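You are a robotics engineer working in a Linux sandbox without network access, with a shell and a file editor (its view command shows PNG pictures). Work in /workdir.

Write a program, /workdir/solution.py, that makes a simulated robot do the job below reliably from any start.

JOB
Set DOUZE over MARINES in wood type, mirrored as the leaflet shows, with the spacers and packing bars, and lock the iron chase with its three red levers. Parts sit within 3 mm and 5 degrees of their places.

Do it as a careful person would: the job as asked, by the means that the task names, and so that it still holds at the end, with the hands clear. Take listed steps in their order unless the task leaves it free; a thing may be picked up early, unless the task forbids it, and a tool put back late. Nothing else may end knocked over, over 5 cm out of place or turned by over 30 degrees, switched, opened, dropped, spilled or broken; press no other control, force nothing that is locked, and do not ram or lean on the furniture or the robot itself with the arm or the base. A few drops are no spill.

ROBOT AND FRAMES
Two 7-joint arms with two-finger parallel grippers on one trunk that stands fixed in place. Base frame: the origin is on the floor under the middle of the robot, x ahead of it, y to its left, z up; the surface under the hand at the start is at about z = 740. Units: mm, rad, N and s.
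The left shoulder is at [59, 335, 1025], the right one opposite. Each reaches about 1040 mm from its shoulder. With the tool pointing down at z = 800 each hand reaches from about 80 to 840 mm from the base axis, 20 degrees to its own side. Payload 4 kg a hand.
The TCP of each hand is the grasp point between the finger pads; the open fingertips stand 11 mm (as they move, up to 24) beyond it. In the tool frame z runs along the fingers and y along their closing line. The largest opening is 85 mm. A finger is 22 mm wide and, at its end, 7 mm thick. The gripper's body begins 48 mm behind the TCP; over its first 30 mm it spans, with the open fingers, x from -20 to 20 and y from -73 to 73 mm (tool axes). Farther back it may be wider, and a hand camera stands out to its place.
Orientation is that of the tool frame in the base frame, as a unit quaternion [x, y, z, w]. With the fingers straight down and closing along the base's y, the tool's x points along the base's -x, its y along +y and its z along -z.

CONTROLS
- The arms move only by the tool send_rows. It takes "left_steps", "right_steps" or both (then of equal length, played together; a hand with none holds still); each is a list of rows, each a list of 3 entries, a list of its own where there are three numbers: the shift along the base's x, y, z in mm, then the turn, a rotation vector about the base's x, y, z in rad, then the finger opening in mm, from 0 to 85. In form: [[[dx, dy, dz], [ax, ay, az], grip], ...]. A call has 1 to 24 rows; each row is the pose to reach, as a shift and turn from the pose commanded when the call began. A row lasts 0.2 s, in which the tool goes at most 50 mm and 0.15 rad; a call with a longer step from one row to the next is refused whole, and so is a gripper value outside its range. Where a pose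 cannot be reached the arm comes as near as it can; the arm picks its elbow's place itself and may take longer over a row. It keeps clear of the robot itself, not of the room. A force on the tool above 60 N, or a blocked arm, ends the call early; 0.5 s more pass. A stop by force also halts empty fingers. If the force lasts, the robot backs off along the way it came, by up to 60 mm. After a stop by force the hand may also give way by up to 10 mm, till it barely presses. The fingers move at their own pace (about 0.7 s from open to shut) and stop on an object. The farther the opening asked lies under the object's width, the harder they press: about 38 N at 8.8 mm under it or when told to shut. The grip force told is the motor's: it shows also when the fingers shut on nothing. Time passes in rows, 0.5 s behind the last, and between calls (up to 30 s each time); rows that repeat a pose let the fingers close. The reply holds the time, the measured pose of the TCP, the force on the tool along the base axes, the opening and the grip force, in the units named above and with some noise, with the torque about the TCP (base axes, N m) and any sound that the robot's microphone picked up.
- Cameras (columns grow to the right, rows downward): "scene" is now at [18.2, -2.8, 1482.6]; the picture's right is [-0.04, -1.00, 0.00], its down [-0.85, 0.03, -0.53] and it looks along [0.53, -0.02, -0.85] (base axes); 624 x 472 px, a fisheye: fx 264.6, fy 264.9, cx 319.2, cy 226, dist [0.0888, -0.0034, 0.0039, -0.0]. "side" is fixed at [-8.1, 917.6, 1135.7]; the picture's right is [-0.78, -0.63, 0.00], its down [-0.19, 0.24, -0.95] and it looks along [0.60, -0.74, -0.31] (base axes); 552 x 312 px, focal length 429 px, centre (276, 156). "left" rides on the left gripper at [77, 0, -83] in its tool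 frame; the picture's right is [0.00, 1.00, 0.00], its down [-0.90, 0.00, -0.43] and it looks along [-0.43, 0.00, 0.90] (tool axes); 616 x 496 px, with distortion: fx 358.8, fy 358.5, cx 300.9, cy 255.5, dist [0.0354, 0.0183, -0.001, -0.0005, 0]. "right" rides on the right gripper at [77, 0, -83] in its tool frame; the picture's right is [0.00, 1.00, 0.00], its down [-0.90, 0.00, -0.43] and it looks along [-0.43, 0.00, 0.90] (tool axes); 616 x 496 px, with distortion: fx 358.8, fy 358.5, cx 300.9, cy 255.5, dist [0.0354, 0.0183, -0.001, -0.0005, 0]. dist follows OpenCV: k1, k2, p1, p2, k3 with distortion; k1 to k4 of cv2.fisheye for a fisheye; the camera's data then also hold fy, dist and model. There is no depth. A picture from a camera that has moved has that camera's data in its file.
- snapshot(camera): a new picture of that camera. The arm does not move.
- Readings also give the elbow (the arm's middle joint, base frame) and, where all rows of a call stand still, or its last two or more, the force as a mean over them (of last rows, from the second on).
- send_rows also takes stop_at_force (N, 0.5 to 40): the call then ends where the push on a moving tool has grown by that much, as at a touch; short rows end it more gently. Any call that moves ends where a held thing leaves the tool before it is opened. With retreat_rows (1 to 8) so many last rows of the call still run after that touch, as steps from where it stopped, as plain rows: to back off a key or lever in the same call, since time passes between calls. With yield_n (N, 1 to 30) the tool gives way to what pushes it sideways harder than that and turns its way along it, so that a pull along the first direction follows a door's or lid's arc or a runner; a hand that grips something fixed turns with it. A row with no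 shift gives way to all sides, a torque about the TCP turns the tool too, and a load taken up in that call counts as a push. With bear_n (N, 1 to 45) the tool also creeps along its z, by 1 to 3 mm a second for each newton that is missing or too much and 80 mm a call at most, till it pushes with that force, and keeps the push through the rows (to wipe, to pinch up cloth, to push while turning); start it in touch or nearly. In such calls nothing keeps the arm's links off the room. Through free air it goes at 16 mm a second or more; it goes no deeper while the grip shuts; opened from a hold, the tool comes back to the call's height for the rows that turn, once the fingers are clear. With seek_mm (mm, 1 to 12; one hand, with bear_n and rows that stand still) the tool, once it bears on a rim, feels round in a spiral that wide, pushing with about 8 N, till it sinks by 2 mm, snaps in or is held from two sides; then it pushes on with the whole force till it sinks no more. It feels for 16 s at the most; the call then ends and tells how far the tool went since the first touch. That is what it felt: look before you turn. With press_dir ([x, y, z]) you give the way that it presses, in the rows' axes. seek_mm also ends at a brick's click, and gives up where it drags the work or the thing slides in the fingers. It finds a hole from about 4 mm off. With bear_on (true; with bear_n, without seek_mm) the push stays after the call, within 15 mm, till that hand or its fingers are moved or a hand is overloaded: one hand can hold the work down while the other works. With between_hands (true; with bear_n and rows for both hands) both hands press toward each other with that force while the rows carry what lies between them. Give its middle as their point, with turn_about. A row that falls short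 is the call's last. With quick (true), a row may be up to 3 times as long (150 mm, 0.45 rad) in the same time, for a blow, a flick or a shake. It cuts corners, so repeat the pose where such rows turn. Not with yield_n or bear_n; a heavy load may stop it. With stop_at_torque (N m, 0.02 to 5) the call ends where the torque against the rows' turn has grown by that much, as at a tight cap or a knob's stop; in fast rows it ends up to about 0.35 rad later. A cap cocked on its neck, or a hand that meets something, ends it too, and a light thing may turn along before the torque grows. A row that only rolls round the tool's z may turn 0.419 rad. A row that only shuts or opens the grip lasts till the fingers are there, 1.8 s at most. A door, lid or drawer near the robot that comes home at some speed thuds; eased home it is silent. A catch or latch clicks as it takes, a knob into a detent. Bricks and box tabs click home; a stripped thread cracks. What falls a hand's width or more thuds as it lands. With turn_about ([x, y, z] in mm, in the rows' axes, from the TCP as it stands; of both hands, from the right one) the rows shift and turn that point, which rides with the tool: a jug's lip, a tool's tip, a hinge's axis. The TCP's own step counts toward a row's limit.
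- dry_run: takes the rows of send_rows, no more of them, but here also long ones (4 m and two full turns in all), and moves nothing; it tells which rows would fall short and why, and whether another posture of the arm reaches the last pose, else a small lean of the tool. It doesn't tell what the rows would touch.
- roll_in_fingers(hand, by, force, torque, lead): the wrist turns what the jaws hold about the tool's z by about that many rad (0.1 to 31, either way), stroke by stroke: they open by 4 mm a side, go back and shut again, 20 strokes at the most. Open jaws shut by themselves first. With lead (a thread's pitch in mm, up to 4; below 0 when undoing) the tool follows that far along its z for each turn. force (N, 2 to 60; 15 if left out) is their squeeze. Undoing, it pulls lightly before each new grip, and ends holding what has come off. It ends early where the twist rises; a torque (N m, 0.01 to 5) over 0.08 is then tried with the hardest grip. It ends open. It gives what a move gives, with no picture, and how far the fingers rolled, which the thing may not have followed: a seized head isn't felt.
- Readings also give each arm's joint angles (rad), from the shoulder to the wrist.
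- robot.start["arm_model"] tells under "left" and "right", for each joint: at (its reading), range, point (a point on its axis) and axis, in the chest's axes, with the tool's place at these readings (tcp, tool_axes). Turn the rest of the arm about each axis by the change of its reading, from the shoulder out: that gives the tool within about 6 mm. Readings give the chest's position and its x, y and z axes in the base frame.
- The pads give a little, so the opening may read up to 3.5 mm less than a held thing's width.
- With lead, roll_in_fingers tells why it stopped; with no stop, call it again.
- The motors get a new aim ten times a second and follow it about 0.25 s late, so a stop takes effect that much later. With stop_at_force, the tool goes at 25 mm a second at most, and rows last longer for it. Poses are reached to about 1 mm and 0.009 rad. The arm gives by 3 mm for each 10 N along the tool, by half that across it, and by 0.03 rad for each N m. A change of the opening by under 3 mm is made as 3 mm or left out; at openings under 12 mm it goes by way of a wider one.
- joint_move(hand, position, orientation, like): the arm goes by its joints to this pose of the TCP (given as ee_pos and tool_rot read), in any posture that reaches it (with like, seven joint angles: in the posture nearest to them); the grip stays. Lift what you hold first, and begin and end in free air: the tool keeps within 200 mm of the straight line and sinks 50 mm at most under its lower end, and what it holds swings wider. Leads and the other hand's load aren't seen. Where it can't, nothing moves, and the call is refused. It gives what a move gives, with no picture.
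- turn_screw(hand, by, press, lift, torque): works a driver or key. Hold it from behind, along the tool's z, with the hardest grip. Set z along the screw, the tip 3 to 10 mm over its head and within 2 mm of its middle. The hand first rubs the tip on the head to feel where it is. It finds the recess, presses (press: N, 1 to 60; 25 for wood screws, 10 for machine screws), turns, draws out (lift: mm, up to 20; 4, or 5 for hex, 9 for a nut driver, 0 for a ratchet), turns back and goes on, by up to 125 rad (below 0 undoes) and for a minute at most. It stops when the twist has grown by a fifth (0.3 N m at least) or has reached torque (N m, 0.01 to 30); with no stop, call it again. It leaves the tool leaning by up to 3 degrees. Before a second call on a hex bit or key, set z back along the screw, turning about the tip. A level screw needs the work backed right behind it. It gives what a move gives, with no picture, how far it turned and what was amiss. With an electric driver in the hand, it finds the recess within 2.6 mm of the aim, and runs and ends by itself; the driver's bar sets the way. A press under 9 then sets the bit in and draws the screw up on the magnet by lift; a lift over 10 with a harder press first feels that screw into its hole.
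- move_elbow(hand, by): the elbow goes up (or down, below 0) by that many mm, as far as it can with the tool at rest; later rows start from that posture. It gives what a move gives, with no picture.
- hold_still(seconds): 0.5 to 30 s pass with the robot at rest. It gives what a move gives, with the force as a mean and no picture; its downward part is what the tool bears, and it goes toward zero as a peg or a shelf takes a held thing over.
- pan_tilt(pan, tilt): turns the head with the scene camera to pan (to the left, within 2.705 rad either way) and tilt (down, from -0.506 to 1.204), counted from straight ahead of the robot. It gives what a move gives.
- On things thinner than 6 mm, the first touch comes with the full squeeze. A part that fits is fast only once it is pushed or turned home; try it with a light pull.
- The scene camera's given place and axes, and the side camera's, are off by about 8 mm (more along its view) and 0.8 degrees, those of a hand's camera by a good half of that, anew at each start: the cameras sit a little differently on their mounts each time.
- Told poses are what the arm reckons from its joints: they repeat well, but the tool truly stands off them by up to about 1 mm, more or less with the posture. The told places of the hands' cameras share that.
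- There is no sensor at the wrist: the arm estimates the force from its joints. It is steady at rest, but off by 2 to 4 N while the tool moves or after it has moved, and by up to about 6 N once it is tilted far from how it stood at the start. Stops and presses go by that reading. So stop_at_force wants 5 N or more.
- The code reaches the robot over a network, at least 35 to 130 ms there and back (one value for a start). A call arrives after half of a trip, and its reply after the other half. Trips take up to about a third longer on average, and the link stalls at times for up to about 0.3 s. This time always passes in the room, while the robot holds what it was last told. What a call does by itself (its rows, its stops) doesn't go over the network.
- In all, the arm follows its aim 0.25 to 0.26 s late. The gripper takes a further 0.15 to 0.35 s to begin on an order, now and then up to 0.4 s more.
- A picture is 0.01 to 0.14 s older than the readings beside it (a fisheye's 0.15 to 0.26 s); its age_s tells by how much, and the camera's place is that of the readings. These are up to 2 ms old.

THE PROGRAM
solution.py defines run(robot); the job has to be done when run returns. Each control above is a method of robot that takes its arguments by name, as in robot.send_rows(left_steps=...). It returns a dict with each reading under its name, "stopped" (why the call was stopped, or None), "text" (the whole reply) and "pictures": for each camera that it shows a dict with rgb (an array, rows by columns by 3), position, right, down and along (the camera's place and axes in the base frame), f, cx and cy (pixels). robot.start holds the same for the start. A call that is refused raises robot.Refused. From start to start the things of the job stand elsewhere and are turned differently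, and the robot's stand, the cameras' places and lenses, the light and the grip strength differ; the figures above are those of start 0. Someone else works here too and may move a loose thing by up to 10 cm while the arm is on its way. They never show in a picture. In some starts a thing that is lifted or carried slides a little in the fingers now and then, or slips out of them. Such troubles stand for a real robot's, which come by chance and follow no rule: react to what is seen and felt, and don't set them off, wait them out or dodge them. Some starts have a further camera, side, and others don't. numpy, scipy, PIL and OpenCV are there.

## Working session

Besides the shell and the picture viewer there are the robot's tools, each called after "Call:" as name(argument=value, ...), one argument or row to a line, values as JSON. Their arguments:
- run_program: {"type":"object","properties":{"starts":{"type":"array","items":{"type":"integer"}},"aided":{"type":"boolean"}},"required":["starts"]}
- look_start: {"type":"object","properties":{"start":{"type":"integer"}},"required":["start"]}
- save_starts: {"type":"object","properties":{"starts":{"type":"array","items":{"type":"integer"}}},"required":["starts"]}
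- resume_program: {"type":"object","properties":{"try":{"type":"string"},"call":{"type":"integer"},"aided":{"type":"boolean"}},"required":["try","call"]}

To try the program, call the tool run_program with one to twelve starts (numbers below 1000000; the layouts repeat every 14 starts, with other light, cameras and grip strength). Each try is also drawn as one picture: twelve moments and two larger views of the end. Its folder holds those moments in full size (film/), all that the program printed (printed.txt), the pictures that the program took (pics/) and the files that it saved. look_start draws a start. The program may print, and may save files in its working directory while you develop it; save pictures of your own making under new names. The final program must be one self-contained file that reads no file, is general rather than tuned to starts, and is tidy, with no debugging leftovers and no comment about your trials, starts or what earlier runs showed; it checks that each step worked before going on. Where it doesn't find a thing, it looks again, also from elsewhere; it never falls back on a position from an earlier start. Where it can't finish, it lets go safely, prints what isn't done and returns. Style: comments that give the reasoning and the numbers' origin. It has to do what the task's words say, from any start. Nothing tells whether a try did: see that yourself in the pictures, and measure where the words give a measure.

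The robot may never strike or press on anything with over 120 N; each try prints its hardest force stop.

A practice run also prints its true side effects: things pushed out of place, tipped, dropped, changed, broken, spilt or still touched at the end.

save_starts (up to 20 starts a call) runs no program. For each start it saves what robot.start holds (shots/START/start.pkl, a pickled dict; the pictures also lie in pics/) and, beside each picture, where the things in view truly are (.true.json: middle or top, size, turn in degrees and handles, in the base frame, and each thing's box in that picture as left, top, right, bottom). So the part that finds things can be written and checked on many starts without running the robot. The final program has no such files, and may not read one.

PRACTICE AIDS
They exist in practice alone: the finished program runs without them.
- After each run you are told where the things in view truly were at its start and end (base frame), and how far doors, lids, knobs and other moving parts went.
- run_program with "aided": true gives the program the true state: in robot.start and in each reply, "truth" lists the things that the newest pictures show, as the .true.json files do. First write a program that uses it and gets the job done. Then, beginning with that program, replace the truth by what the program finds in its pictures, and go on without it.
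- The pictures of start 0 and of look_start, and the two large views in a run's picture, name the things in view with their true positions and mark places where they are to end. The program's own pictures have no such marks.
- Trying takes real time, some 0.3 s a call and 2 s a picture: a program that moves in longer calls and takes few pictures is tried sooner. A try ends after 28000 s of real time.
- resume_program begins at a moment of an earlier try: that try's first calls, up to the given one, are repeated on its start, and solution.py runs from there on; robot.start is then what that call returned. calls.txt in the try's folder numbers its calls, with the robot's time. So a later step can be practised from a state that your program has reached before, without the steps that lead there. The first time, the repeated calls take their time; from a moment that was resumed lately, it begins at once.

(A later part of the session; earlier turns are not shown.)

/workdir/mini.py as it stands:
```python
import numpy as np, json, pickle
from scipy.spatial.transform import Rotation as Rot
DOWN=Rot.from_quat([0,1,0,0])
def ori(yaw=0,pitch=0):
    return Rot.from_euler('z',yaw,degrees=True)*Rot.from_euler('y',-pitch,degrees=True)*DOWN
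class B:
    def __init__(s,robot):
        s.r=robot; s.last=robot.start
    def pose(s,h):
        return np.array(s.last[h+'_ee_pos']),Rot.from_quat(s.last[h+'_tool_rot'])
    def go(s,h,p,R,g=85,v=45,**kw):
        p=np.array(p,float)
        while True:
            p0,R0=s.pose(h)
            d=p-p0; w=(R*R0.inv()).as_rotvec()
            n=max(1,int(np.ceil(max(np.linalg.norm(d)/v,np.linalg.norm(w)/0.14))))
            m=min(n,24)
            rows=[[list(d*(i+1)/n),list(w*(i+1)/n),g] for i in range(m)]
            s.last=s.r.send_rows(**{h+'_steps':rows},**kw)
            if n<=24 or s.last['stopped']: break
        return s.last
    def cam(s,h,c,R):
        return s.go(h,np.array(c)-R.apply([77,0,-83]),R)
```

View /workdir/v/a.png

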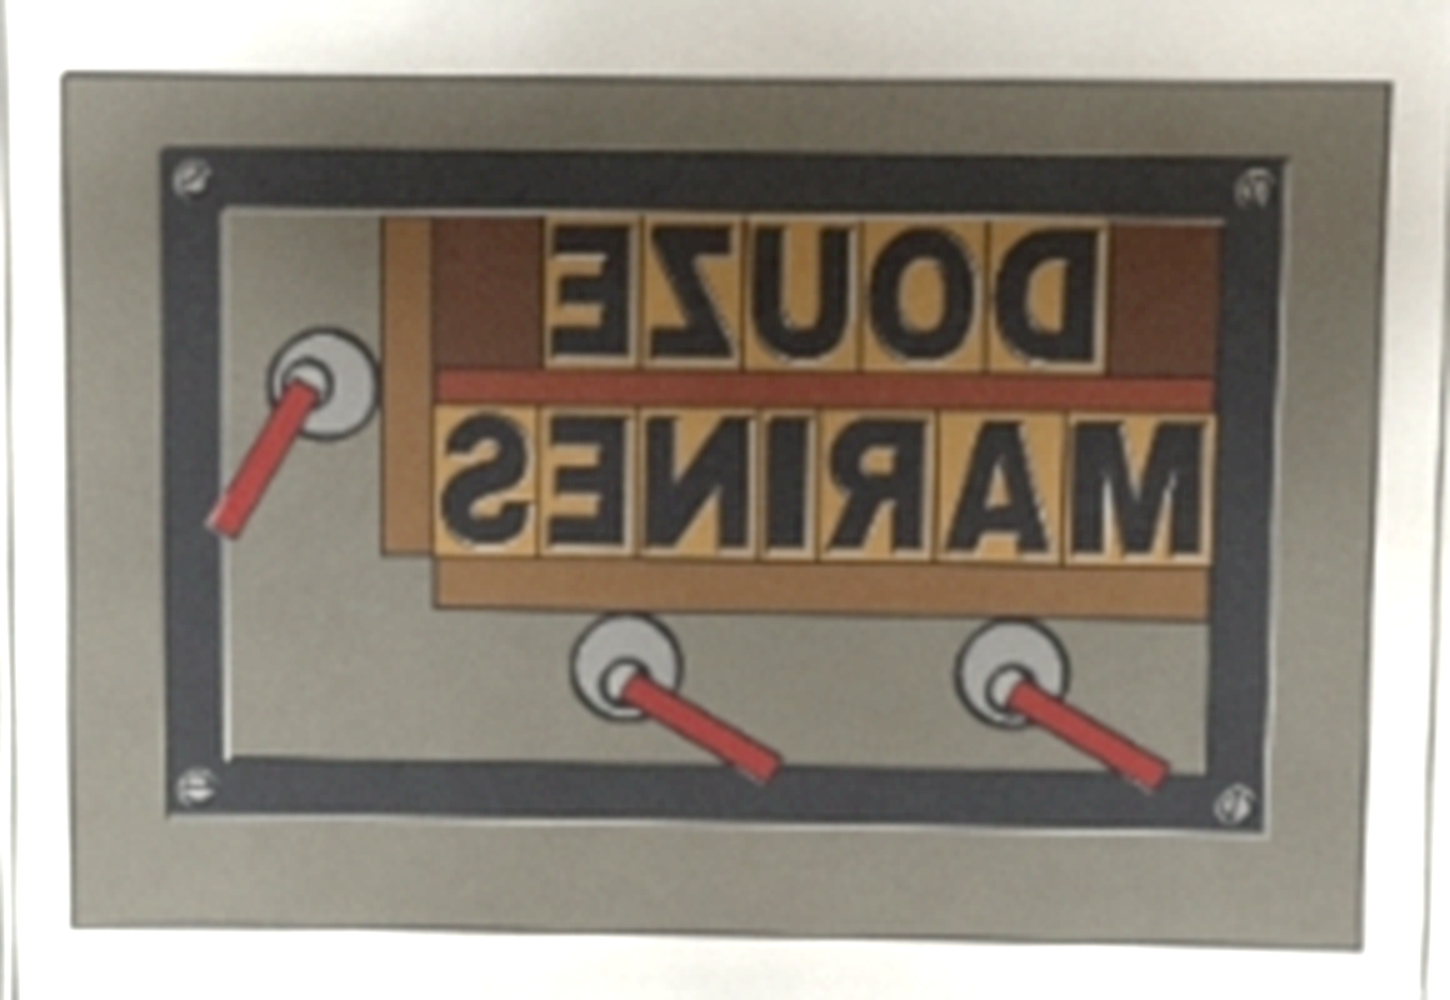

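Call:
save_starts(
  starts=[14,15,28,29],
)

```text
shots/14: start.pkl, pics/000_scene.true.json, pics/000_right.true.json, pics/000_left.true.json, pics/000_side.true.json
shots/15: start.pkl, pics/000_scene.true.json, pics/000_right.true.json, pics/000_left.true.json, pics/000_side.true.json
shots/28: start.pkl, pics/000_scene.true.json, pics/000_right.true.json, pics/000_left.true.json, pics/000_side.true.json
shots/29: start.pkl, pics/000_scene.true.json, pics/000_right.true.json, pics/000_left.true.json, pics/000_side.true.json
```

```bash
cd /workdir; cat mini.py > solution.py; cat >> solution.py <<'EOF'
def run(robot):
    b=B(robot)
    def look(h,t,yaw,pitch,dist):
        R=ori(yaw,pitch); c=np.array(t)-dist*R.apply([-0.43,0,0.903])
        r=b.cam(h,c,R)
        r=robot.hold_still(seconds=0.5); b.last=r
        robot.snapshot(camera=h)
        print(h,yaw,pitch,r['stopped'],np.round(np.array(r[h+'_ee_pos'])-(c-R.apply([77,0,-83])),1),r[h+'_joint angles'])
    b.go('right',[450,-400,1005],ori())
    T=[600,50,760]
    for a in [(0,0,260),(0,15,230),(45,-10,240),(90,0,260),(135,-15,240),(180,-15,250),(180,-25,230),(225,-10,250),(270,0,260),(180,-20,290),(90,0,210),(0,0,200)]:
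        look('left',T,*a)
    for t in ([557,267,763],[520,370,763],[590,370,763],[457,485,763],[405,332,763],[373,161,763],[390,108,763],[629,422,763],[703,497,763]):
        look('left',t,0,0,150)
        look('left',t,90,-15,150)
    look('left',[860,389,763],0,10,170)
    look('left',[860,389,763],40,10,170)
    b.go('left',[450,400,1005],ori())
    for a in [(0,0,260),(0,15,230),(-45,-10,240),(-90,0,260),(-135,-15,240),(-180,-25,250),(-225,-10,250),(-270,0,260),(-180,-20,290),(-90,0,210),(0,0,200)]:
        look('right',T,*a)
    for t in ([427,6,763],[394,-53,763],[453,-211,763],[535,-295,763],[603,-174,763],[662,-148,763],[660,-220,763],[380,-450,763]):
        look('right',t,0,0,150)
        look('right',t,-90,-15,150)
    for g in (60,40,30,20,10,0):
        b.go('right',[450,-300,950],ori(),g); r=robot.hold_still(seconds=1); robot.snapshot(camera='right'); print(g,r['right_finger_gap'])
    for k in (lambda:robot.dry_run(right_steps=[[[200,0,-190],[0,0,0],0],[[400,0,-190],[0,0,0],0]]),):
        r=k(); print({a:v for a,v in r.items() if a!='pictures'})
EOF
```

```text
(no output)
```

Call:
run_program(
  starts=[0],
)

```text
start 0: the program ran to its end; ended at 257 s after 198 calls; force stops 0; side effects: none; picture: runs/004_start0/film.png
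truly, at the start (base frame, mm): blank spacer middle [635.0, -232.0, 748.0], turned 48.0 degrees; letter d block middle [427.0, 6.0, 752.0], turned -108.0 degrees; letter o block middle [390.0, 108.0, 752.0], turned -163.0 degrees; letter u block middle [535.0, -295.0, 752.0], turned -9.0 degrees; letter z block middle [662.0, -148.0, 752.0], turned -51.0 degrees; letter e block middle [453.0, -211.0, 752.0], turned 17.0 degrees; blank spacer middle [692.0, -206.0, 748.0], turned -36.0 degrees; letter m block middle [860.0, 389.0, 752.0], turned -180.0 degrees; letter a block middle [457.0, 485.0, 752.0], turned 146.0 degrees; letter r block middle [557.0, 267.0, 752.0], turned 83.0 degrees; letter i block middle [405.0, 332.0, 752.0], turned -49.0 degrees; letter n block middle [603.0, -174.0, 752.0], turned 110.0 degrees; letter e block middle [394.0, -53.0, 752.0], turned -23.0 degrees; letter s block middle [373.0, 161.0, 752.0], turned -81.0 degrees; thin spacing strip middle [703.0, 497.0, 748.0], turned 94.0 degrees; short packing bar middle [629.0, 422.0, 748.0], turned 89.0 degrees
truly, at the end (base frame, mm): blank spacer middle [635.0, -232.0, 748.0], turned 48.0 degrees; letter d block middle [427.0, 6.0, 752.0], turned -108.0 degrees; letter o block middle [390.0, 108.0, 752.0], turned -163.0 degrees; letter u block middle [535.0, -295.0, 752.0], turned -9.0 degrees; letter z block middle [662.0, -148.0, 752.0], turned -51.0 degrees; letter e block middle [453.0, -211.0, 752.0], turned 17.0 degrees; blank spacer middle [692.0, -206.0, 748.0], turned -36.0 degrees; letter m block middle [860.0, 389.0, 752.0], turned -180.0 degrees; letter a block middle [457.0, 485.0, 752.0], turned 146.0 degrees; letter r block middle [557.0, 267.0, 752.0], turned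 83.0 degrees; letter i block middle [405.0, 332.0, 752.0], turned -49.0 degrees; letter n block middle [603.0, -174.0, 752.0], turned 110.0 degrees; letter e block middle [394.0, -53.0, 752.0], turned -23.0 degrees; letter s block middle [373.0, 161.0, 752.0], turned -81.0 degrees; thin spacing strip middle [703.0, 497.0, 748.0], turned 94.0 degrees; short packing bar middle [629.0, 422.0, 748.0], turned 89.0 degrees
ne [ 0.3  0.1 -0. ] [0.375, 0.803, -0.412, 1.244, 0.323, 0.899, -0.021]
right -180 -25 None [-0.1  0.1  0.3] [0.829, 0.689, 0.07, 1.44, 0.393, 0.733, -1.044]
right -225 -10 None [-0.7  0.1 -0.1] [0.733, 0.956, 0.14, 0.799, 0.063, 1.368, -1.449]
right -270 0 None [ 0.7 -0.4 -0.4] [0.646, 0.915, 0.215, 0.855, -0.171, 1.386, -2.051]
right -180 -20 None [-0.4  0.6 -0.4] [0.724, 0.703, -0.028, 1.229, 0.311, 0.974, -0.892]
right -90 0 None [ 0.6 -0.6  1.1] [0.487, 1.075, -0.468, 0.728, 0.412, 1.407, 0.78]
right 0 0 None [-0.2 -0.4 -0.4] [0.37, 1.091, -0.754, 0.862, 0.67, 1.374, 2.213]
right 0 0 None [-0.1  0.   0.1] [0.291, 0.869, -0.754, 1.585, 0.684, 0.969, 1.873]
right -90 -15 None [ 0.3  0.4 -0.5] [0.222, 0.705, -0.497, 1.864, 0.197, 0.496, 0.81]
right 0 0 None [-0.1 -0.3  0.3] [0.173, 0.777, -0.784, 1.819, 0.716, 0.853, 1.834]
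right -90 -15 None [0.3 0.3 0.2] [0.087, 0.628, -0.538, 2.058, 0.204, 0.4, 0.873]
right 0 0 None [-0.4  0.  -0.4] [-0.271, 0.778, -0.853, 1.881, 0.768, 0.853, 2.155]
right -90 -15 None [ 0.   0.3 -0.2] [-0.4, 0.681, -0.628, 1.998, 0.239, 0.548, 1.258]
right 0 0 None [0.5 0.2 0.3] [-0.431, 0.885, -0.866, 1.653, 0.785, 0.983, 2.429]
right -90 -15 None [-0.7 -0.6 -0. ] [-0.541, 0.817, -0.635, 1.693, 0.262, 0.784, 1.449]
right 0 0 None [ 0.6 -0.2 -0.2] [-0.115, 1.014, -0.815, 1.295, 0.745, 1.138, 2.379]
right -90 -15 None [-0.3  0.2  0.1] [-0.232, 0.908, -0.595, 1.449, 0.267, 0.853, 1.244]
right 0 0 None [0.  0.  0.1] [0.01, 1.124, -0.766, 0.958, 0.71, 1.29, 2.498]
right -90 -15 None [ 0.   0.3 -0.3] [-0.145, 1.025, -0.604, 1.171, 0.305, 1.002, 1.222]
right 0 0 None [-0.3 -0.2  0.5] [-0.148, 1.094, -0.812, 1.077, 0.745, 1.243, 2.552]
right -90 -15 None [ 0.  -0.1 -0.3] [-0.278, 1.021, -0.616, 1.194, 0.291, 1.026, 1.347]
right 0 0 None [ 0.   0.1 -0.2] [-1.018, 0.723, -0.969, 2.112, 0.876, 0.778, 2.62]
right -90 -15 None [0.7 0.4 0.1] [-1.105, 0.709, -0.714, 2.004, 0.321, 0.723, 1.815]
60 60.5
40 40.3
30 30.0
20 19.9
10 10.1
0 0.0
{'stopped': None, 'text': 'right hand would fall short: row 2 (row 2: joint 7 at its end (1 is at the shoulder); short by 59.0 mm and 0.0 rad; no clear posture reaches the last pose from here; it does with the tool turned by [0.0, -0.524, 0.0] rad about the base axes)', 'right hand would fall short': 'row 2 (row 2: joint 7 at its end (1 is at the shoulder); short by 59.0 mm and 0.0 rad; no clear posture reaches the last pose from here; it does with the tool turned by [0.0, -0.524, 0.0] rad about the base axes)'}
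```

```bash
cd /workdir; python3 - <<'EOF'
import pickle,json,glob,numpy as np
from scipy.spatial.transform import Rotation as Rot
for s in list(range(14))+[14,15,28,29]:
    d=pickle.load(open(f'shots/{s}/start.pkl','rb'))
    P=d['pictures']['left']; R=Rot.from_quat(d['left_tool_rot'])
    T=json.load(open(f'shots/{s}/pics/000_scene.true.json'))['things']
    print(s,np.round(R.inv().apply(P['position']-d['left_ee_pos'])),np.round(R.inv().apply(P['along']),2),P['f'],P['rgb'].shape[:2],P.get('model'),'|',d['pictures']['scene']['position'],d['pictures']['scene']['f'],d['head pan, tilt'],d['left_ee_pos'],d['right_ee_pos'],d['chest position'],T[0]['centre'],len(T))
EOF
ls runs/004_start0/pics/*.png | sed 's/.*\///' | tr '\n' ' '
cat > mont.py <<'EOF'
import sys
from PIL import Image, ImageDraw
def mont(files,out,cols=4,scale=0.75,crop=None,rot=0):
    ims=[Image.open(f).convert('RGB') for f in files]
    if crop: ims=[i.crop(crop) for i in ims]
    w,h=[int(x*scale) for x in ims[0].size]
    M=Image.new('RGB',(w*cols,h*((len(ims)+cols-1)//cols)))
    for k,(i,f) in enumerate(zip(ims,files)):
        i=i.rotate(rot).resize((w,h),Image.LANCZOS); ImageDraw.Draw(i).text((3,3),f.split('/')[-1],fill='yellow',font_size=14)
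        M.paste(i,((k%cols)*w,(k//cols)*h))
    M.save(out)
if __name__=='__main__':
    mont(sys.argv[3:],'v/a.png',int(sys.argv[1]),float(sys.argv[2]))
EOF
python3 mont.py 4 0.7 $(ls runs/004_start0/pics/*_left.png | sed -n 2,13p)
```

```text
0 [ 78.   0. -83.] [-0.43  0.    0.9 ] 358.8 (496, 616) radial | [  18.2   -2.8 1482.6] 264.6 [-0.038, 1.014] [501.5, 209.4, 995.3] [495.6, -223.6, 1005.6] [-0.0, 0.1, 1024.7] [635.0, -232.0, 748.0] 16
1 [ 76.  -0. -83.] [-0.43  0.    0.9 ] 358.8 (496, 616) radial | [  29.4   24.1 1501.4] 264.6 [0.274, 0.785] [500.1, 211.5, 1025.2] [418.5, -192.3, 1069.3] [-0.2, -0.0, 1024.8] [532.0, -81.0, 748.0] 16
2 [ 76.   0. -83.] [-0.43 -0.    0.9 ] 358.8 (496, 616) radial | [  17.5   -6.2 1482.1] 264.6 [-0.084, 1.023] [531.2, 115.0, 997.7] [417.9, -348.0, 1077.7] [0.0, 0.1, 1025.0] [348.0, -206.0, 748.0] 16
3 [ 78.  -0. -83.] [-0.43 -0.    0.9 ] 358.8 (496, 616) radial | [  34.2   11.7 1505.5] 264.6 [0.129, 0.74] [373.4, 47.6, 1038.9] [429.2, -334.0, 1091.9] [0.1, 0.0, 1024.9] [386.0, -337.0, 748.0] 16
4 [ 78.  -0. -83.] [-0.43  0.    0.9 ] 358.8 (496, 616) radial | [  37.8   17.  1514.3] 264.6 [0.18, 0.646] [442.1, 126.9, 1059.3] [567.9, -325.8, 989.0] [0.1, 0.0, 1024.7] [450.0, 3.0, 748.0] 16
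5 [ 77.   1. -83.] [-0.43 -0.    0.9 ] 358.8 (496, 616) radial | [  17.4    8.6 1482.3] 264.6 [0.117, 1.019] [450.1, 93.8, 1085.0] [480.8, -253.5, 1049.2] [0.0, 0.2, 1024.7] [727.0, -328.0, 748.0] 16
6 [ 77.   1. -83.] [-0.43  0.    0.9 ] 358.8 (496, 616) radial | [ 3.360e+01 -1.200e+00  1.503e+03] 264.6 [-0.014, 0.768] [488.8, 237.1, 1038.0] [517.7, -253.4, 1030.6] [0.1, 0.2, 1024.7] [420.0, -98.0, 748.0] 16
7 [ 76.   0. -83.] [-0.43  0.    0.9 ] 358.8 (496, 616) radial | [  18.4   -8.1 1483.3] 264.6 [-0.108, 1.005] [521.3, 155.3, 1014.5] [490.9, -232.1, 1034.2] [-0.1, -0.1, 1024.7] [723.0, -234.0, 748.0] 16
8 [ 76.  -0. -83.] [-0.43  0.    0.9 ] 358.8 (496, 616) radial | [  32.8  -18.2 1504.7] 264.6 [-0.202, 0.749] [450.7, 90.0, 1036.1] [545.9, -396.5, 1004.3] [-0.0, 0.0, 1024.8] [787.0, -266.0, 748.0] 16
9 [ 76.   1. -83.] [-0.43 -0.    0.9 ] 358.8 (496, 616) radial | [  36.9   14.1 1511.4] 264.6 [0.15, 0.677] [519.6, 160.8, 1026.8] [500.2, -212.9, 1036.7] [-0.1, -0.0, 1024.9] [569.0, -453.0, 748.0] 16
10 [ 76.   1. -83.] [-0.43 -0.    0.9 ] 358.8 (496, 616) radial | [  38.    -2.4 1511.3] 264.6 [-0.024, 0.677] [520.1, 157.1, 1014.7] [481.7, -252.3, 990.5] [-0.0, -0.0, 1024.7] [774.0, -44.0, 748.0] 16
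11 [ 76.   0. -83.] [-0.43 -0.    0.9 ] 358.8 (496, 616) radial | [  40.4    5.6 1517.5] 264.6 [0.058, 0.613] [540.2, 56.6, 1070.3] [462.7, -284.9, 1034.4] [-0.2, 0.0, 1024.8] [568.0, -287.0, 748.0] 16
12 [ 77.  -0. -83.] [-0.43  0.    0.9 ] 358.8 (496, 616) radial | [  22.1   10.7 1487.7] 264.6 [0.136, 0.949] [441.4, 128.6, 1079.3] [530.4, -334.6, 1007.9] [0.2, -0.1, 1024.8] [755.0, -107.0, 748.0] 16
13 [ 77.   0. -83.] [-0.43  0.    0.9 ] 358.8 (496, 616) radial | [  35.7   17.8 1510.1] 264.6 [0.192, 0.689] [449.8, 96.9, 1034.1] [470.1, -273.1, 1037.8] [-0.2, -0.1, 1024.9] [684.0, -236.0, 748.0] 16
14 [ 77.   0. -83.] [-0.43  0.    0.9 ] 358.8 (496, 616) radial | [  20.1    7.2 1485. ] 264.6 [0.094, 0.984] [429.8, 164.7, 1089.4] [477.0, -261.1, 1020.8] [-0.1, 0.1, 1024.9] [635.0, -232.0, 748.0] 16
15 [ 77.   1. -83.] [-0.43 -0.    0.9 ] 358.8 (496, 616) radial | [  33.7   27.4 1511. ] 264.6 [0.297, 0.681] [509.1, 190.7, 1034.0] [511.8, -182.0, 1003.9] [0.0, 0.2, 1024.7] [532.0, -81.0, 748.0] 16
28 [ 77.  -0. -83.] [-0.43 -0.    0.9 ] 358.8 (496, 616) radial | [  18.2  -14.7 1484.1] 264.6 [-0.195, 0.995] [486.2, 242.6, 1030.0] [485.5, -244.1, 1032.7] [0.0, 0.0, 1024.9] [635.0, -232.0, 748.0] 16
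29 [ 77.  -1. -83.] [-0.43  0.    0.9 ] 358.8 (496, 616) radial | [   2.4   26.9 1473.6] 264.6 [0.431, 1.145] [510.6, 185.8, 1017.7] [424.3, -176.5, 1082.4] [0.2, -0.1, 1024.7] [532.0, -81.0, 748.0] 16
000_left.png 000_right.png 000_scene.png 000_side.png 004_left.png 008_left.png 011_left.png 015_left.png 018_left.png 022_left.png 025_left.png 029_left.png 032_left.png 036_left.png 040_left.png 043_left.png 047_left.png 051_left.png 054_left.png 058_left.png 062_left.png 065_left.png 069_left.png 073_left.png 076_left.png 080_left.png 084_left.png 087_left.png 091_left.png 095_left.png 098_left.png 102_left.png 105_left.png 109_left.png 112_left.png 116_left.png 121_right.png 124_right.png 128_right.png 131_right.png 134_right.png 138_right.png 141_right.png 144_right.png 148_right.png 151_right.png 155_right.png 158_right.png 161_right.png 165_right.png 168_right.png 172_right.png 175_right.png 178_right.png 182_right.png 185_right.png 188_right.png 192_right.png 195_right.png 198_right.png 202_right.png 205_right.png 208_right.png 212_right.png 215_right.png 218_right.png 221_right.png 225_right.png 228_right.png 
```

View /workdir/v/a.png

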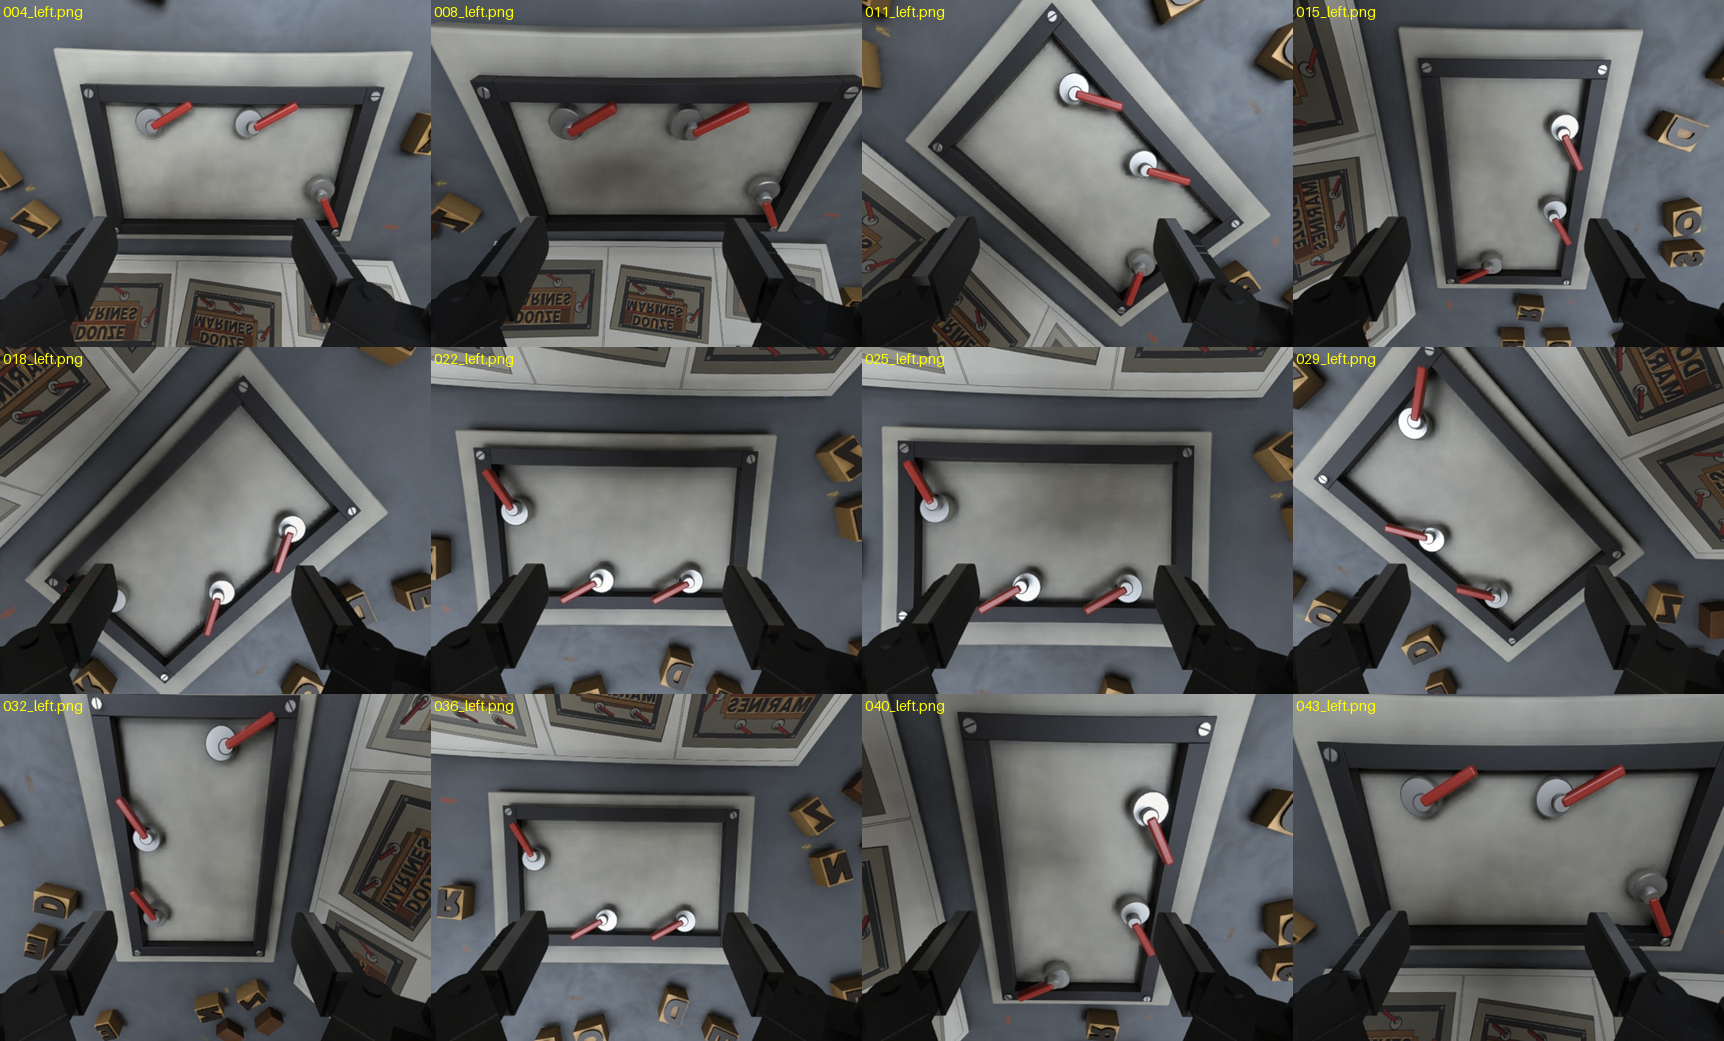

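```bash
cd /workdir; cat > dev.py <<'EOF'
import numpy as np, json, cv2, glob, pickle
from PIL import Image
from scipy.spatial.transform import Rotation as Rot
from scipy.optimize import least_squares
from scipy.ndimage import map_coordinates, gaussian_filter
def load(f):
    d=json.load(open(f.replace('.png','.json')))
    for k in ('position','right','down','along','dist'):
        if k in d: d[k]=np.array(d[k],float)
    d['rgb']=np.array(Image.open(f).convert('RGB')); return d
class Cam:
    def __init__(s,P,delta=np.zeros(6)):
        s.P=P; s.R0=Rot.from_matrix(np.stack([P['right'],P['down'],P['along']],1)).as_matrix(); s.set(delta)
    def set(s,delta):
        s.R=s.R0@Rot.from_rotvec(delta[3:6]).as_matrix(); s.c=s.P['position']+s.R0@delta[:3]
    def proj(s,X):
        q=(np.asarray(X,float)-s.c)@s.R; P=s.P
        x=q[...,0]/q[...,2]; y=q[...,1]/q[...,2]; r2=x*x+y*y
        d=P.get('dist',np.zeros(5))
        if P.get('model')=='fisheye':
            r=np.sqrt(r2)+1e-12; t=np.arctan(r); k=t*(1+d[0]*t**2+d[1]*t**4+d[2]*t**6+d[3]*t**8)/r; a,b=x*k,y*k
        else:
            k=1+d[0]*r2+d[1]*r2**2+d[4]*r2**3
            a=x*k+2*d[2]*x*y+d[3]*(r2+2*x*x); b=y*k+d[2]*(r2+2*y*y)+2*d[3]*x*y
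        return np.stack([P['f']*a+P['cx'],P.get('fy',P['f'])*b+P['cy']],-1)
    def ray(s,uv):
        P=s.P; K=np.array([[P['f'],0,P['cx']],[0,P.get('fy',P['f']),P['cy']],[0,0,1]]); pt=np.array(uv,float).reshape(-1,1,2)
        q=(cv2.fisheye.undistortPoints(pt,K,P['dist']) if P.get('model')=='fisheye' else cv2.undistortPoints(pt,K,P.get('dist',np.zeros(5))))[:,0]
        return np.c_[q,np.ones(len(q))]@s.R.T
    def on(s,uv,z):
        r=s.ray(uv); return s.c+r*((z-s.c[2])/r[:,2])[:,None]
    def ortho(s,c,z,yaw,w,h,res,img=None):
        # picture right = local x, picture up = local y
        a,b=np.meshgrid((np.arange(int(w*res))+.5)/res-w/2,h/2-(np.arange(int(h*res))+.5)/res)
        co,si=np.cos(yaw),np.sin(yaw)
        uv=s.proj(np.stack([c[0]+co*a-si*b,c[1]+si*a+co*b,np.full_like(a,z)],-1)).astype('f4')
        return cv2.remap(s.P['rgb'] if img is None else img,uv[...,0],uv[...,1],cv2.INTER_CUBIC)
EOF
cat > ba0.py <<'EOF'
from dev import *
L=sorted(glob.glob('runs/004_start0/pics/*_left.png'))[1:13]; Rr=sorted(glob.glob('runs/004_start0/pics/*_right.png'))[1:12]
cams=[Cam(load(f)) for f in L]
def tri(obs):
    A=np.zeros((3,3));b=np.zeros(3)
    for i,uv in obs:
        r=cams[i].ray([[(uv[0]-(i%4)*431)/.7,(uv[1]-(i//4)*347)/.7]])[0]; r/=np.linalg.norm(r); M=np.eye(3)-np.outer(r,r); A+=M; b+=M@cams[i].c
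    return np.linalg.solve(A,b).round(1)
print('screw NR',tri([(0,(89,93)),(2,(1052,16)),(3,(1602,70)),(4,(352,511)),(10,(1204,729))]))
print('screw FR',tri([(2,(937,147)),(3,(1426,67)),(4,(243,386)),(5,(751,459)),(7,(1617,554))]))
print('screw FL',tri([(0,(336,232)),(2,(1121,310)),(4,(53,581)),(5,(480,455)),(8,(290,706))]))
print('screw NL',tri([(0,(375,96)),(2,(1235,224)),(4,(164,677)),(7,(1323,479)),(8,(97,704))]))
print('slab NR',tri([(0,(55,49)),(3,(1642,31)),(4,(388,513))]))
print('slab FR',tri([(2,(906,140)),(3,(1400,29)),(5,(776,436)),(7,(1643,553))]))
print('slab FL',tri([(2,(1121,326)),(4,(26,579)),(5,(456,431))]))
print('slab NL',tri([(0,(412,52)),(2,(1270,215))]))
print('lever tip R',tri([(0,(190,105)),(2,(1121,107)),(3,(1579,169)),(4,(277,571)),(10,(1169,862))]))
print('cam R',tri([(0,(149,121)),(2,(1074,88)),(3,(1564,127)),(4,(292,528)),(10,(1150,808))]))
EOF
python3 ba0.py
```

```text
screw NR [517.3 -52.8 764.6]
screw FR [663.5 -53.7 762.4]
screw FL [665.1 193.6 762.9]
screw NL [518.3 194.1 764.8]
slab NR [484.4 -79.9 748.6]
slab FR [684.2 -81.  748.8]
slab FL [690.7 226.6 743.3]
slab NL [486.2 222.4 745.7]
lever tip R [525.6  34.3 771. ]
cam R [542.2  -4.4 760.5]
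```

```bash
cd /workdir; cat > ba1.py <<'EOF'
from dev import *
L=sorted(glob.glob('runs/004_start0/pics/*_left.png'))[1:13]; Rr=sorted(glob.glob('runs/004_start0/pics/*_right.png'))[1:12]
cams=[(0,Cam(load(f))) for f in L]+[(1,Cam(load(f))) for f in Rr]
for h,c in cams: c.g=gaussian_filter(c.P['rgb'].astype(float).mean(2),0.7)
names='x y yaw W D rail zr zs su0 su1 sv0 sv1'.split()
p0=np.r_[657,-46,np.pi/2,232,131,14,763,750,-33,266,-30,172,np.zeros(12)]
def edges(p):
    x,y,yaw,W,D,t,zr,zs,a0,a1,b0,b1=p[:12]
    R=Rot.from_euler('z',yaw).as_matrix(); out=[]
    def rect(u0,u1,v0,v1,z,side,pol,kind):
        C=np.array([[u0,v0,z],[u1,v0,z],[u1,v1,z],[u0,v1,z]])
        for i in range(4):
            A,B=C[i],C[(i+1)%4]; d=(B-A)/np.linalg.norm(B-A); n=side*np.array([d[1],-d[0],0])
            for s in np.linspace(.08,.92,20): out.append(np.r_[R@(A+s*(B-A))+[x,y,0],R@d,R@n,pol,kind])
    rect(a0,a1,b0,b1,zs,1,-1,0); rect(-t,W+t,-t,D+t,zr,1,1,1); rect(0,W,0,D,zr,-1,1,2)
    rect(-t,W+t,-t,D+t,zs,1,1,3)
    return np.array(out)
def match(p,rng):
    E=edges(p); M=[]
    for h,c in cams:
        c.set(p[12+6*h:18+6*h])
        face=((c.c-E[:,:3])*E[:,6:9]).sum(1)
        uv=c.proj(E[:,:3]); t=c.proj(E[:,:3]+E[:,3:6])-uv; t/=np.linalg.norm(t,axis=1)[:,None]; n=np.c_[t[:,1],-t[:,0]]
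        n*=np.sign(((c.proj(E[:,:3]+E[:,6:9])-uv)*n).sum(1))[:,None]
        ok=np.where(E[:,10]==3,face>20,face<0)&(uv[:,0]>10)&(uv[:,0]<606)&(uv[:,1]>10)&(uv[:,1]<486)
        ok&=~((uv[:,1]>295)&(abs(uv[:,0]-301)>105))
        s=np.arange(-rng,rng+.1,.25)
        pr=np.mean([map_coordinates(c.g,((uv+k*t)[:,None]+s[None,:,None]*n[:,None]).transpose(2,0,1)[::-1],order=3,mode='nearest') for k in (-2,0,2)],0)
        g=np.gradient(pr,axis=1)*4*E[:,9:10]; k=g[:,1:-1].argmax(1)+1; i=np.arange(len(k))
        a,b,d=g[i,k-1],g[i,k],g[i,k+1]; off=s[k]+.25*np.clip(.5*(a-d)/(a-2*b+d-1e-9),-1,1)
        ok&=(b>6)&(k>1)&(k<len(s)-2)
        M.append((np.where(ok)[0],(uv+off[:,None]*n)[ok],n[ok]))
    return M
def res(p,M,sep=False):
    E=edges(p); r=[]
    for (h,c),(i,q,n) in zip(cams,M):
        c.set(p[12+6*h:18+6*h]); r.append(((c.proj(E[i,:3])-q)*n).sum(1)*np.where(E[i,10]==3,.3,1))
    return r if sep else np.concatenate(r)
p=p0
for rng in (12,8,5,3,3):
    M=match(p,rng); o=least_squares(res,p,args=(M,),loss='cauchy',f_scale=rng/6,x_scale='jac'); p=o.x
print(dict(zip(names,p[:12].round(2).tolist())),np.degrees(p[2])); print(p[12:].reshape(2,6).round(4)); print([round(float(np.median(abs(r))),2) for r in res(p,M,True)])
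np.save('ba1.npy',p)
EOF
time python3 ba1.py
```

```text
{'x': 654.11, 'y': -44.23, 'yaw': 1.57, 'W': 227.73, 'D': 129.14, 'rail': 13.82, 'zr': 772.07, 'zs': 759.11, 'su0': -35.37, 'su1': 263.52, 'sv0': -30.36, 'sv1': 168.86} 90.00735928489539
[[ 1.7625e+00  3.1373e+00 -4.2434e+00 -1.7000e-03  6.1000e-03 -9.9000e-03]
 [ 3.9397e+00 -1.8322e+00  1.5648e+00  1.1000e-03  7.3000e-03  7.4000e-03]]
[0.37, 0.24, 0.18, 0.13, 0.45, 0.3, 0.34, 0.22, 0.55, 0.12, 0.16, 0.52, 0.42, 0.49, 0.23, 0.16, 0.35, 0.41, 0.77, 1.21, 0.42, 0.34, 0.49]
real	0m9.047s
user	0m14.192s
sys	0m0.139s
```

```bash
cd /workdir; export OMP_NUM_THREADS=1; cat > ba2.py <<'EOF'
exec(open('ba1.py').read().split('p=p0')[0])
p=np.load('ba1.npy')
base=[dict(c.P) for h,c in cams]
def setall(p):
    for k,(h,c) in enumerate(cams):
        i=p[24+4*h:28+4*h]; B=base[k]
        c.P=dict(B,f=B['f']*(1+i[0]),fy=B['fy']*(1+i[0]),cx=B['cx']+i[1],cy=B['cy']+i[2],dist=B['dist']+np.array([i[3],0,0,0,0]))
        c.set(p[12+6*h:18+6*h]+p[32+6*k:38+6*k])
def res2(p,M,wi,wv,sep=False):
    E=edges(p); setall(p); r=[((c.proj(E[i,:3])-q)*n).sum(1)*np.where(E[i,10]==3,.3,1) for (h,c),(i,q,n) in zip(cams,M)]
    if sep: return r
    return np.concatenate(r+[p[24:32]*np.tile([100,1,1,100],2)*wi,p[32:]*np.tile([1,1,1,700,700,700],len(cams))*wv])
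M=match(p,4)
import scipy.sparse
for wi,wv in ((100,30),(.01,30),(100,.3),(.01,.3)):
    q=np.r_[p,np.zeros(8+6*len(cams))]
    for it in range(6):
        r=res2(q,M,wi,wv); w=1/np.sqrt(1+(r/.4)**2); w[-8-6*len(cams):]=1
        J=np.stack([(res2(q+1e-5*e,M,wi,wv)-r)/1e-5 for e in np.eye(len(q))],1)
        q=q-np.linalg.lstsq(J*w[:,None],r*w,rcond=None)[0]
    print(wi,wv,dict(zip(names,q[:12].round(2).tolist()))); np.set_printoptions(suppress=True,linewidth=200)
    print(q[12:24].reshape(2,6).round(4),q[24:32].round(4)); print([round(float(np.median(abs(r))),2) for r in res2(q,M,wi,wv,True)]); print(q[32:].reshape(-1,6).std(0).round(4))
print(q[32:].reshape(-1,6).round(4))
EOF
time python3 ba2.py
```

```text
100 30 {'x': 654.01, 'y': -44.21, 'yaw': 1.57, 'W': 227.67, 'D': 129.09, 'rail': 13.82, 'zr': 772.1, 'zs': 759.12, 'su0': -35.37, 'su1': 263.46, 'sv0': -30.39, 'sv1': 168.8}
[[ 1.8307  3.1565 -4.2213 -0.0017  0.0059 -0.0094]
 [ 3.9119 -1.8209  1.5775  0.0012  0.0073  0.0078]] [-0.     -0.0003 -0.      0.      0.      0.0001 -0.0004 -0.    ]
[0.31, 0.23, 0.13, 0.12, 0.38, 0.27, 0.3, 0.2, 0.49, 0.11, 0.15, 0.46, 0.45, 0.48, 0.2, 0.14, 0.28, 0.43, 0.78, 1.27, 0.41, 0.29, 0.54]
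[0.0108 0.0099 0.0035 0.     0.     0.    ]
0.01 30 {'x': 654.31, 'y': -45.1, 'yaw': 1.57, 'W': 229.64, 'D': 130.15, 'rail': 13.91, 'zr': 772.27, 'zs': 759.3, 'su0': -35.61, 'su1': 265.78, 'sv0': -30.56, 'sv1': 170.08}
[[ 1.5325  3.1493 -4.3805  0.0026  0.0035 -0.0075]
 [ 4.2113 -2.6414  1.6202  0.0042  0.0061  0.0092]] [-0.0097 -1.4484 -1.7178  0.006  -0.0036 -0.2551 -2.6041 -0.0126]
[0.19, 0.14, 0.14, 0.15, 0.39, 0.28, 0.25, 0.18, 0.35, 0.11, 0.13, 0.32, 0.52, 0.45, 0.19, 0.24, 0.12, 0.27, 0.74, 0.85, 0.25, 0.38, 0.37]
[0.0096 0.0077 0.0035 0.     0.     0.    ]
100 0.3 {'x': 653.69, 'y': -44.15, 'yaw': 1.57, 'W': 227.38, 'D': 128.66, 'rail': 14.04, 'zr': 771.02, 'zs': 758.36, 'su0': -35.41, 'su1': 263.24, 'sv0': -30.37, 'sv1': 168.44}
[[ 2.3844  2.8068 -3.0739 -0.002   0.0036 -0.0058]
 [ 5.1494 -1.9838  2.9437  0.0014  0.0041  0.0098]] [-0.     -0.0001  0.     -0.      0.     -0.0001  0.      0.    ]
[0.08, 0.07, 0.05, 0.08, 0.12, 0.11, 0.13, 0.16, 0.06, 0.07, 0.08, 0.08, 0.13, 0.16, 0.12, 0.12, 0.11, 0.1, 0.08, 0.1, 0.09, 0.09, 0.09]
[0.4129 0.3685 0.2419 0.0009 0.0007 0.0005]
0.01 0.3 {'x': 653.92, 'y': -44.14, 'yaw': 1.57, 'W': 227.58, 'D': 128.76, 'rail': 14.03, 'zr': 771.26, 'zs': 758.6, 'su0': -35.44, 'su1': 263.44, 'sv0': -30.38, 'sv1': 168.56}
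[[ 2.0037  2.9718 -2.178  -0.0015  0.0039 -0.0075]
 [ 4.734  -1.7153  1.7431 -0.      0.0042  0.0081]] [-0.0048 -0.5257 -0.0078 -0.0028  0.0033 -0.6863  0.8217  0.0009]
[0.07, 0.1, 0.06, 0.07, 0.1, 0.09, 0.14, 0.12, 0.06, 0.07, 0.09, 0.1, 0.11, 0.12, 0.09, 0.12, 0.1, 0.1, 0.1, 0.1, 0.08, 0.08, 0.08]
[0.3925 0.4012 0.238  0.001  0.0007 0.0005]
[[-0.4222  0.8684  0.3933  0.0016  0.0006  0.0001]
 [-0.005  -0.036   0.0999  0.0002 -0.0006  0.0001]
 [-0.4212  0.0925  0.026   0.      0.0006  0.0004]
 [-0.3825 -0.0622 -0.1809  0.0001  0.0003  0.0001]
 [ 0.1851 -0.5289  0.27   -0.0008  0.0007  0.0002]
 [ 0.6664 -0.1382  0.2652 -0.     -0.0011 -0.0007]
 [-0.0969 -0.6497 -0.0283 -0.0019  0.0012  0.0004]
 [ 0.3214  0.2126 -0.1263  0.0007 -0.0004 -0.0005]
 [ 0.6053  0.4485 -0.3207  0.0006 -0.0005  0.0001]
 [ 0.155  -0.1831  0.0987 -0.0006 -0.0002 -0.0005]
 [-0.4899 -0.0564 -0.4249  0.0005  0.0005  0.0004]
 [-0.1154  0.0326 -0.0721 -0.0005 -0.001  -0.    ]
 [ 0.3045  0.1188 -0.2125  0.0002  0.0009  0.0007]
 [ 0.597  -0.6184  0.2122 -0.0016 -0.0002  0.0007]
 [-0.3291 -0.3595 -0.2355  0.0004  0.0018  0.0006]
 [-0.1826  0.224  -0.1631  0.0013  0.      0.0002]
 [-0.5382  0.1884 -0.1843  0.0016 -0.0001 -0.0003]
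 [-0.5888  0.3303 -0.0092  0.0004 -0.0002 -0.0008]
 [ 0.5026  0.1005  0.6094 -0.0018 -0.0009 -0.0004]
 [ 0.3588  0.5472  0.1262 -0.0002 -0.0001 -0.001 ]
 [-0.2184  0.5317 -0.2134  0.0007 -0.0012 -0.0006]
 [-0.2224 -0.3715 -0.0132  0.0008 -0.0004 -0.    ]
 [ 0.3166 -0.6914  0.0835 -0.0019  0.0004  0.0009]]
real	0m19.531s
user	0m19.389s
sys	0m0.124s
```

```bash
cd /workdir; python3 - <<'EOF'
from mont import mont
import glob
L=sorted(glob.glob('runs/004_start0/pics/*_left.png'))[13:]; R=sorted(glob.glob('runs/004_start0/pics/*_right.png'))[12:]
mont(L+R[:16],'v/a.png',8,0.9,(180,130,430,380))
mont(R[16:],'v/b.png',3,0.7)
EOF
```

```text
(no output)
```

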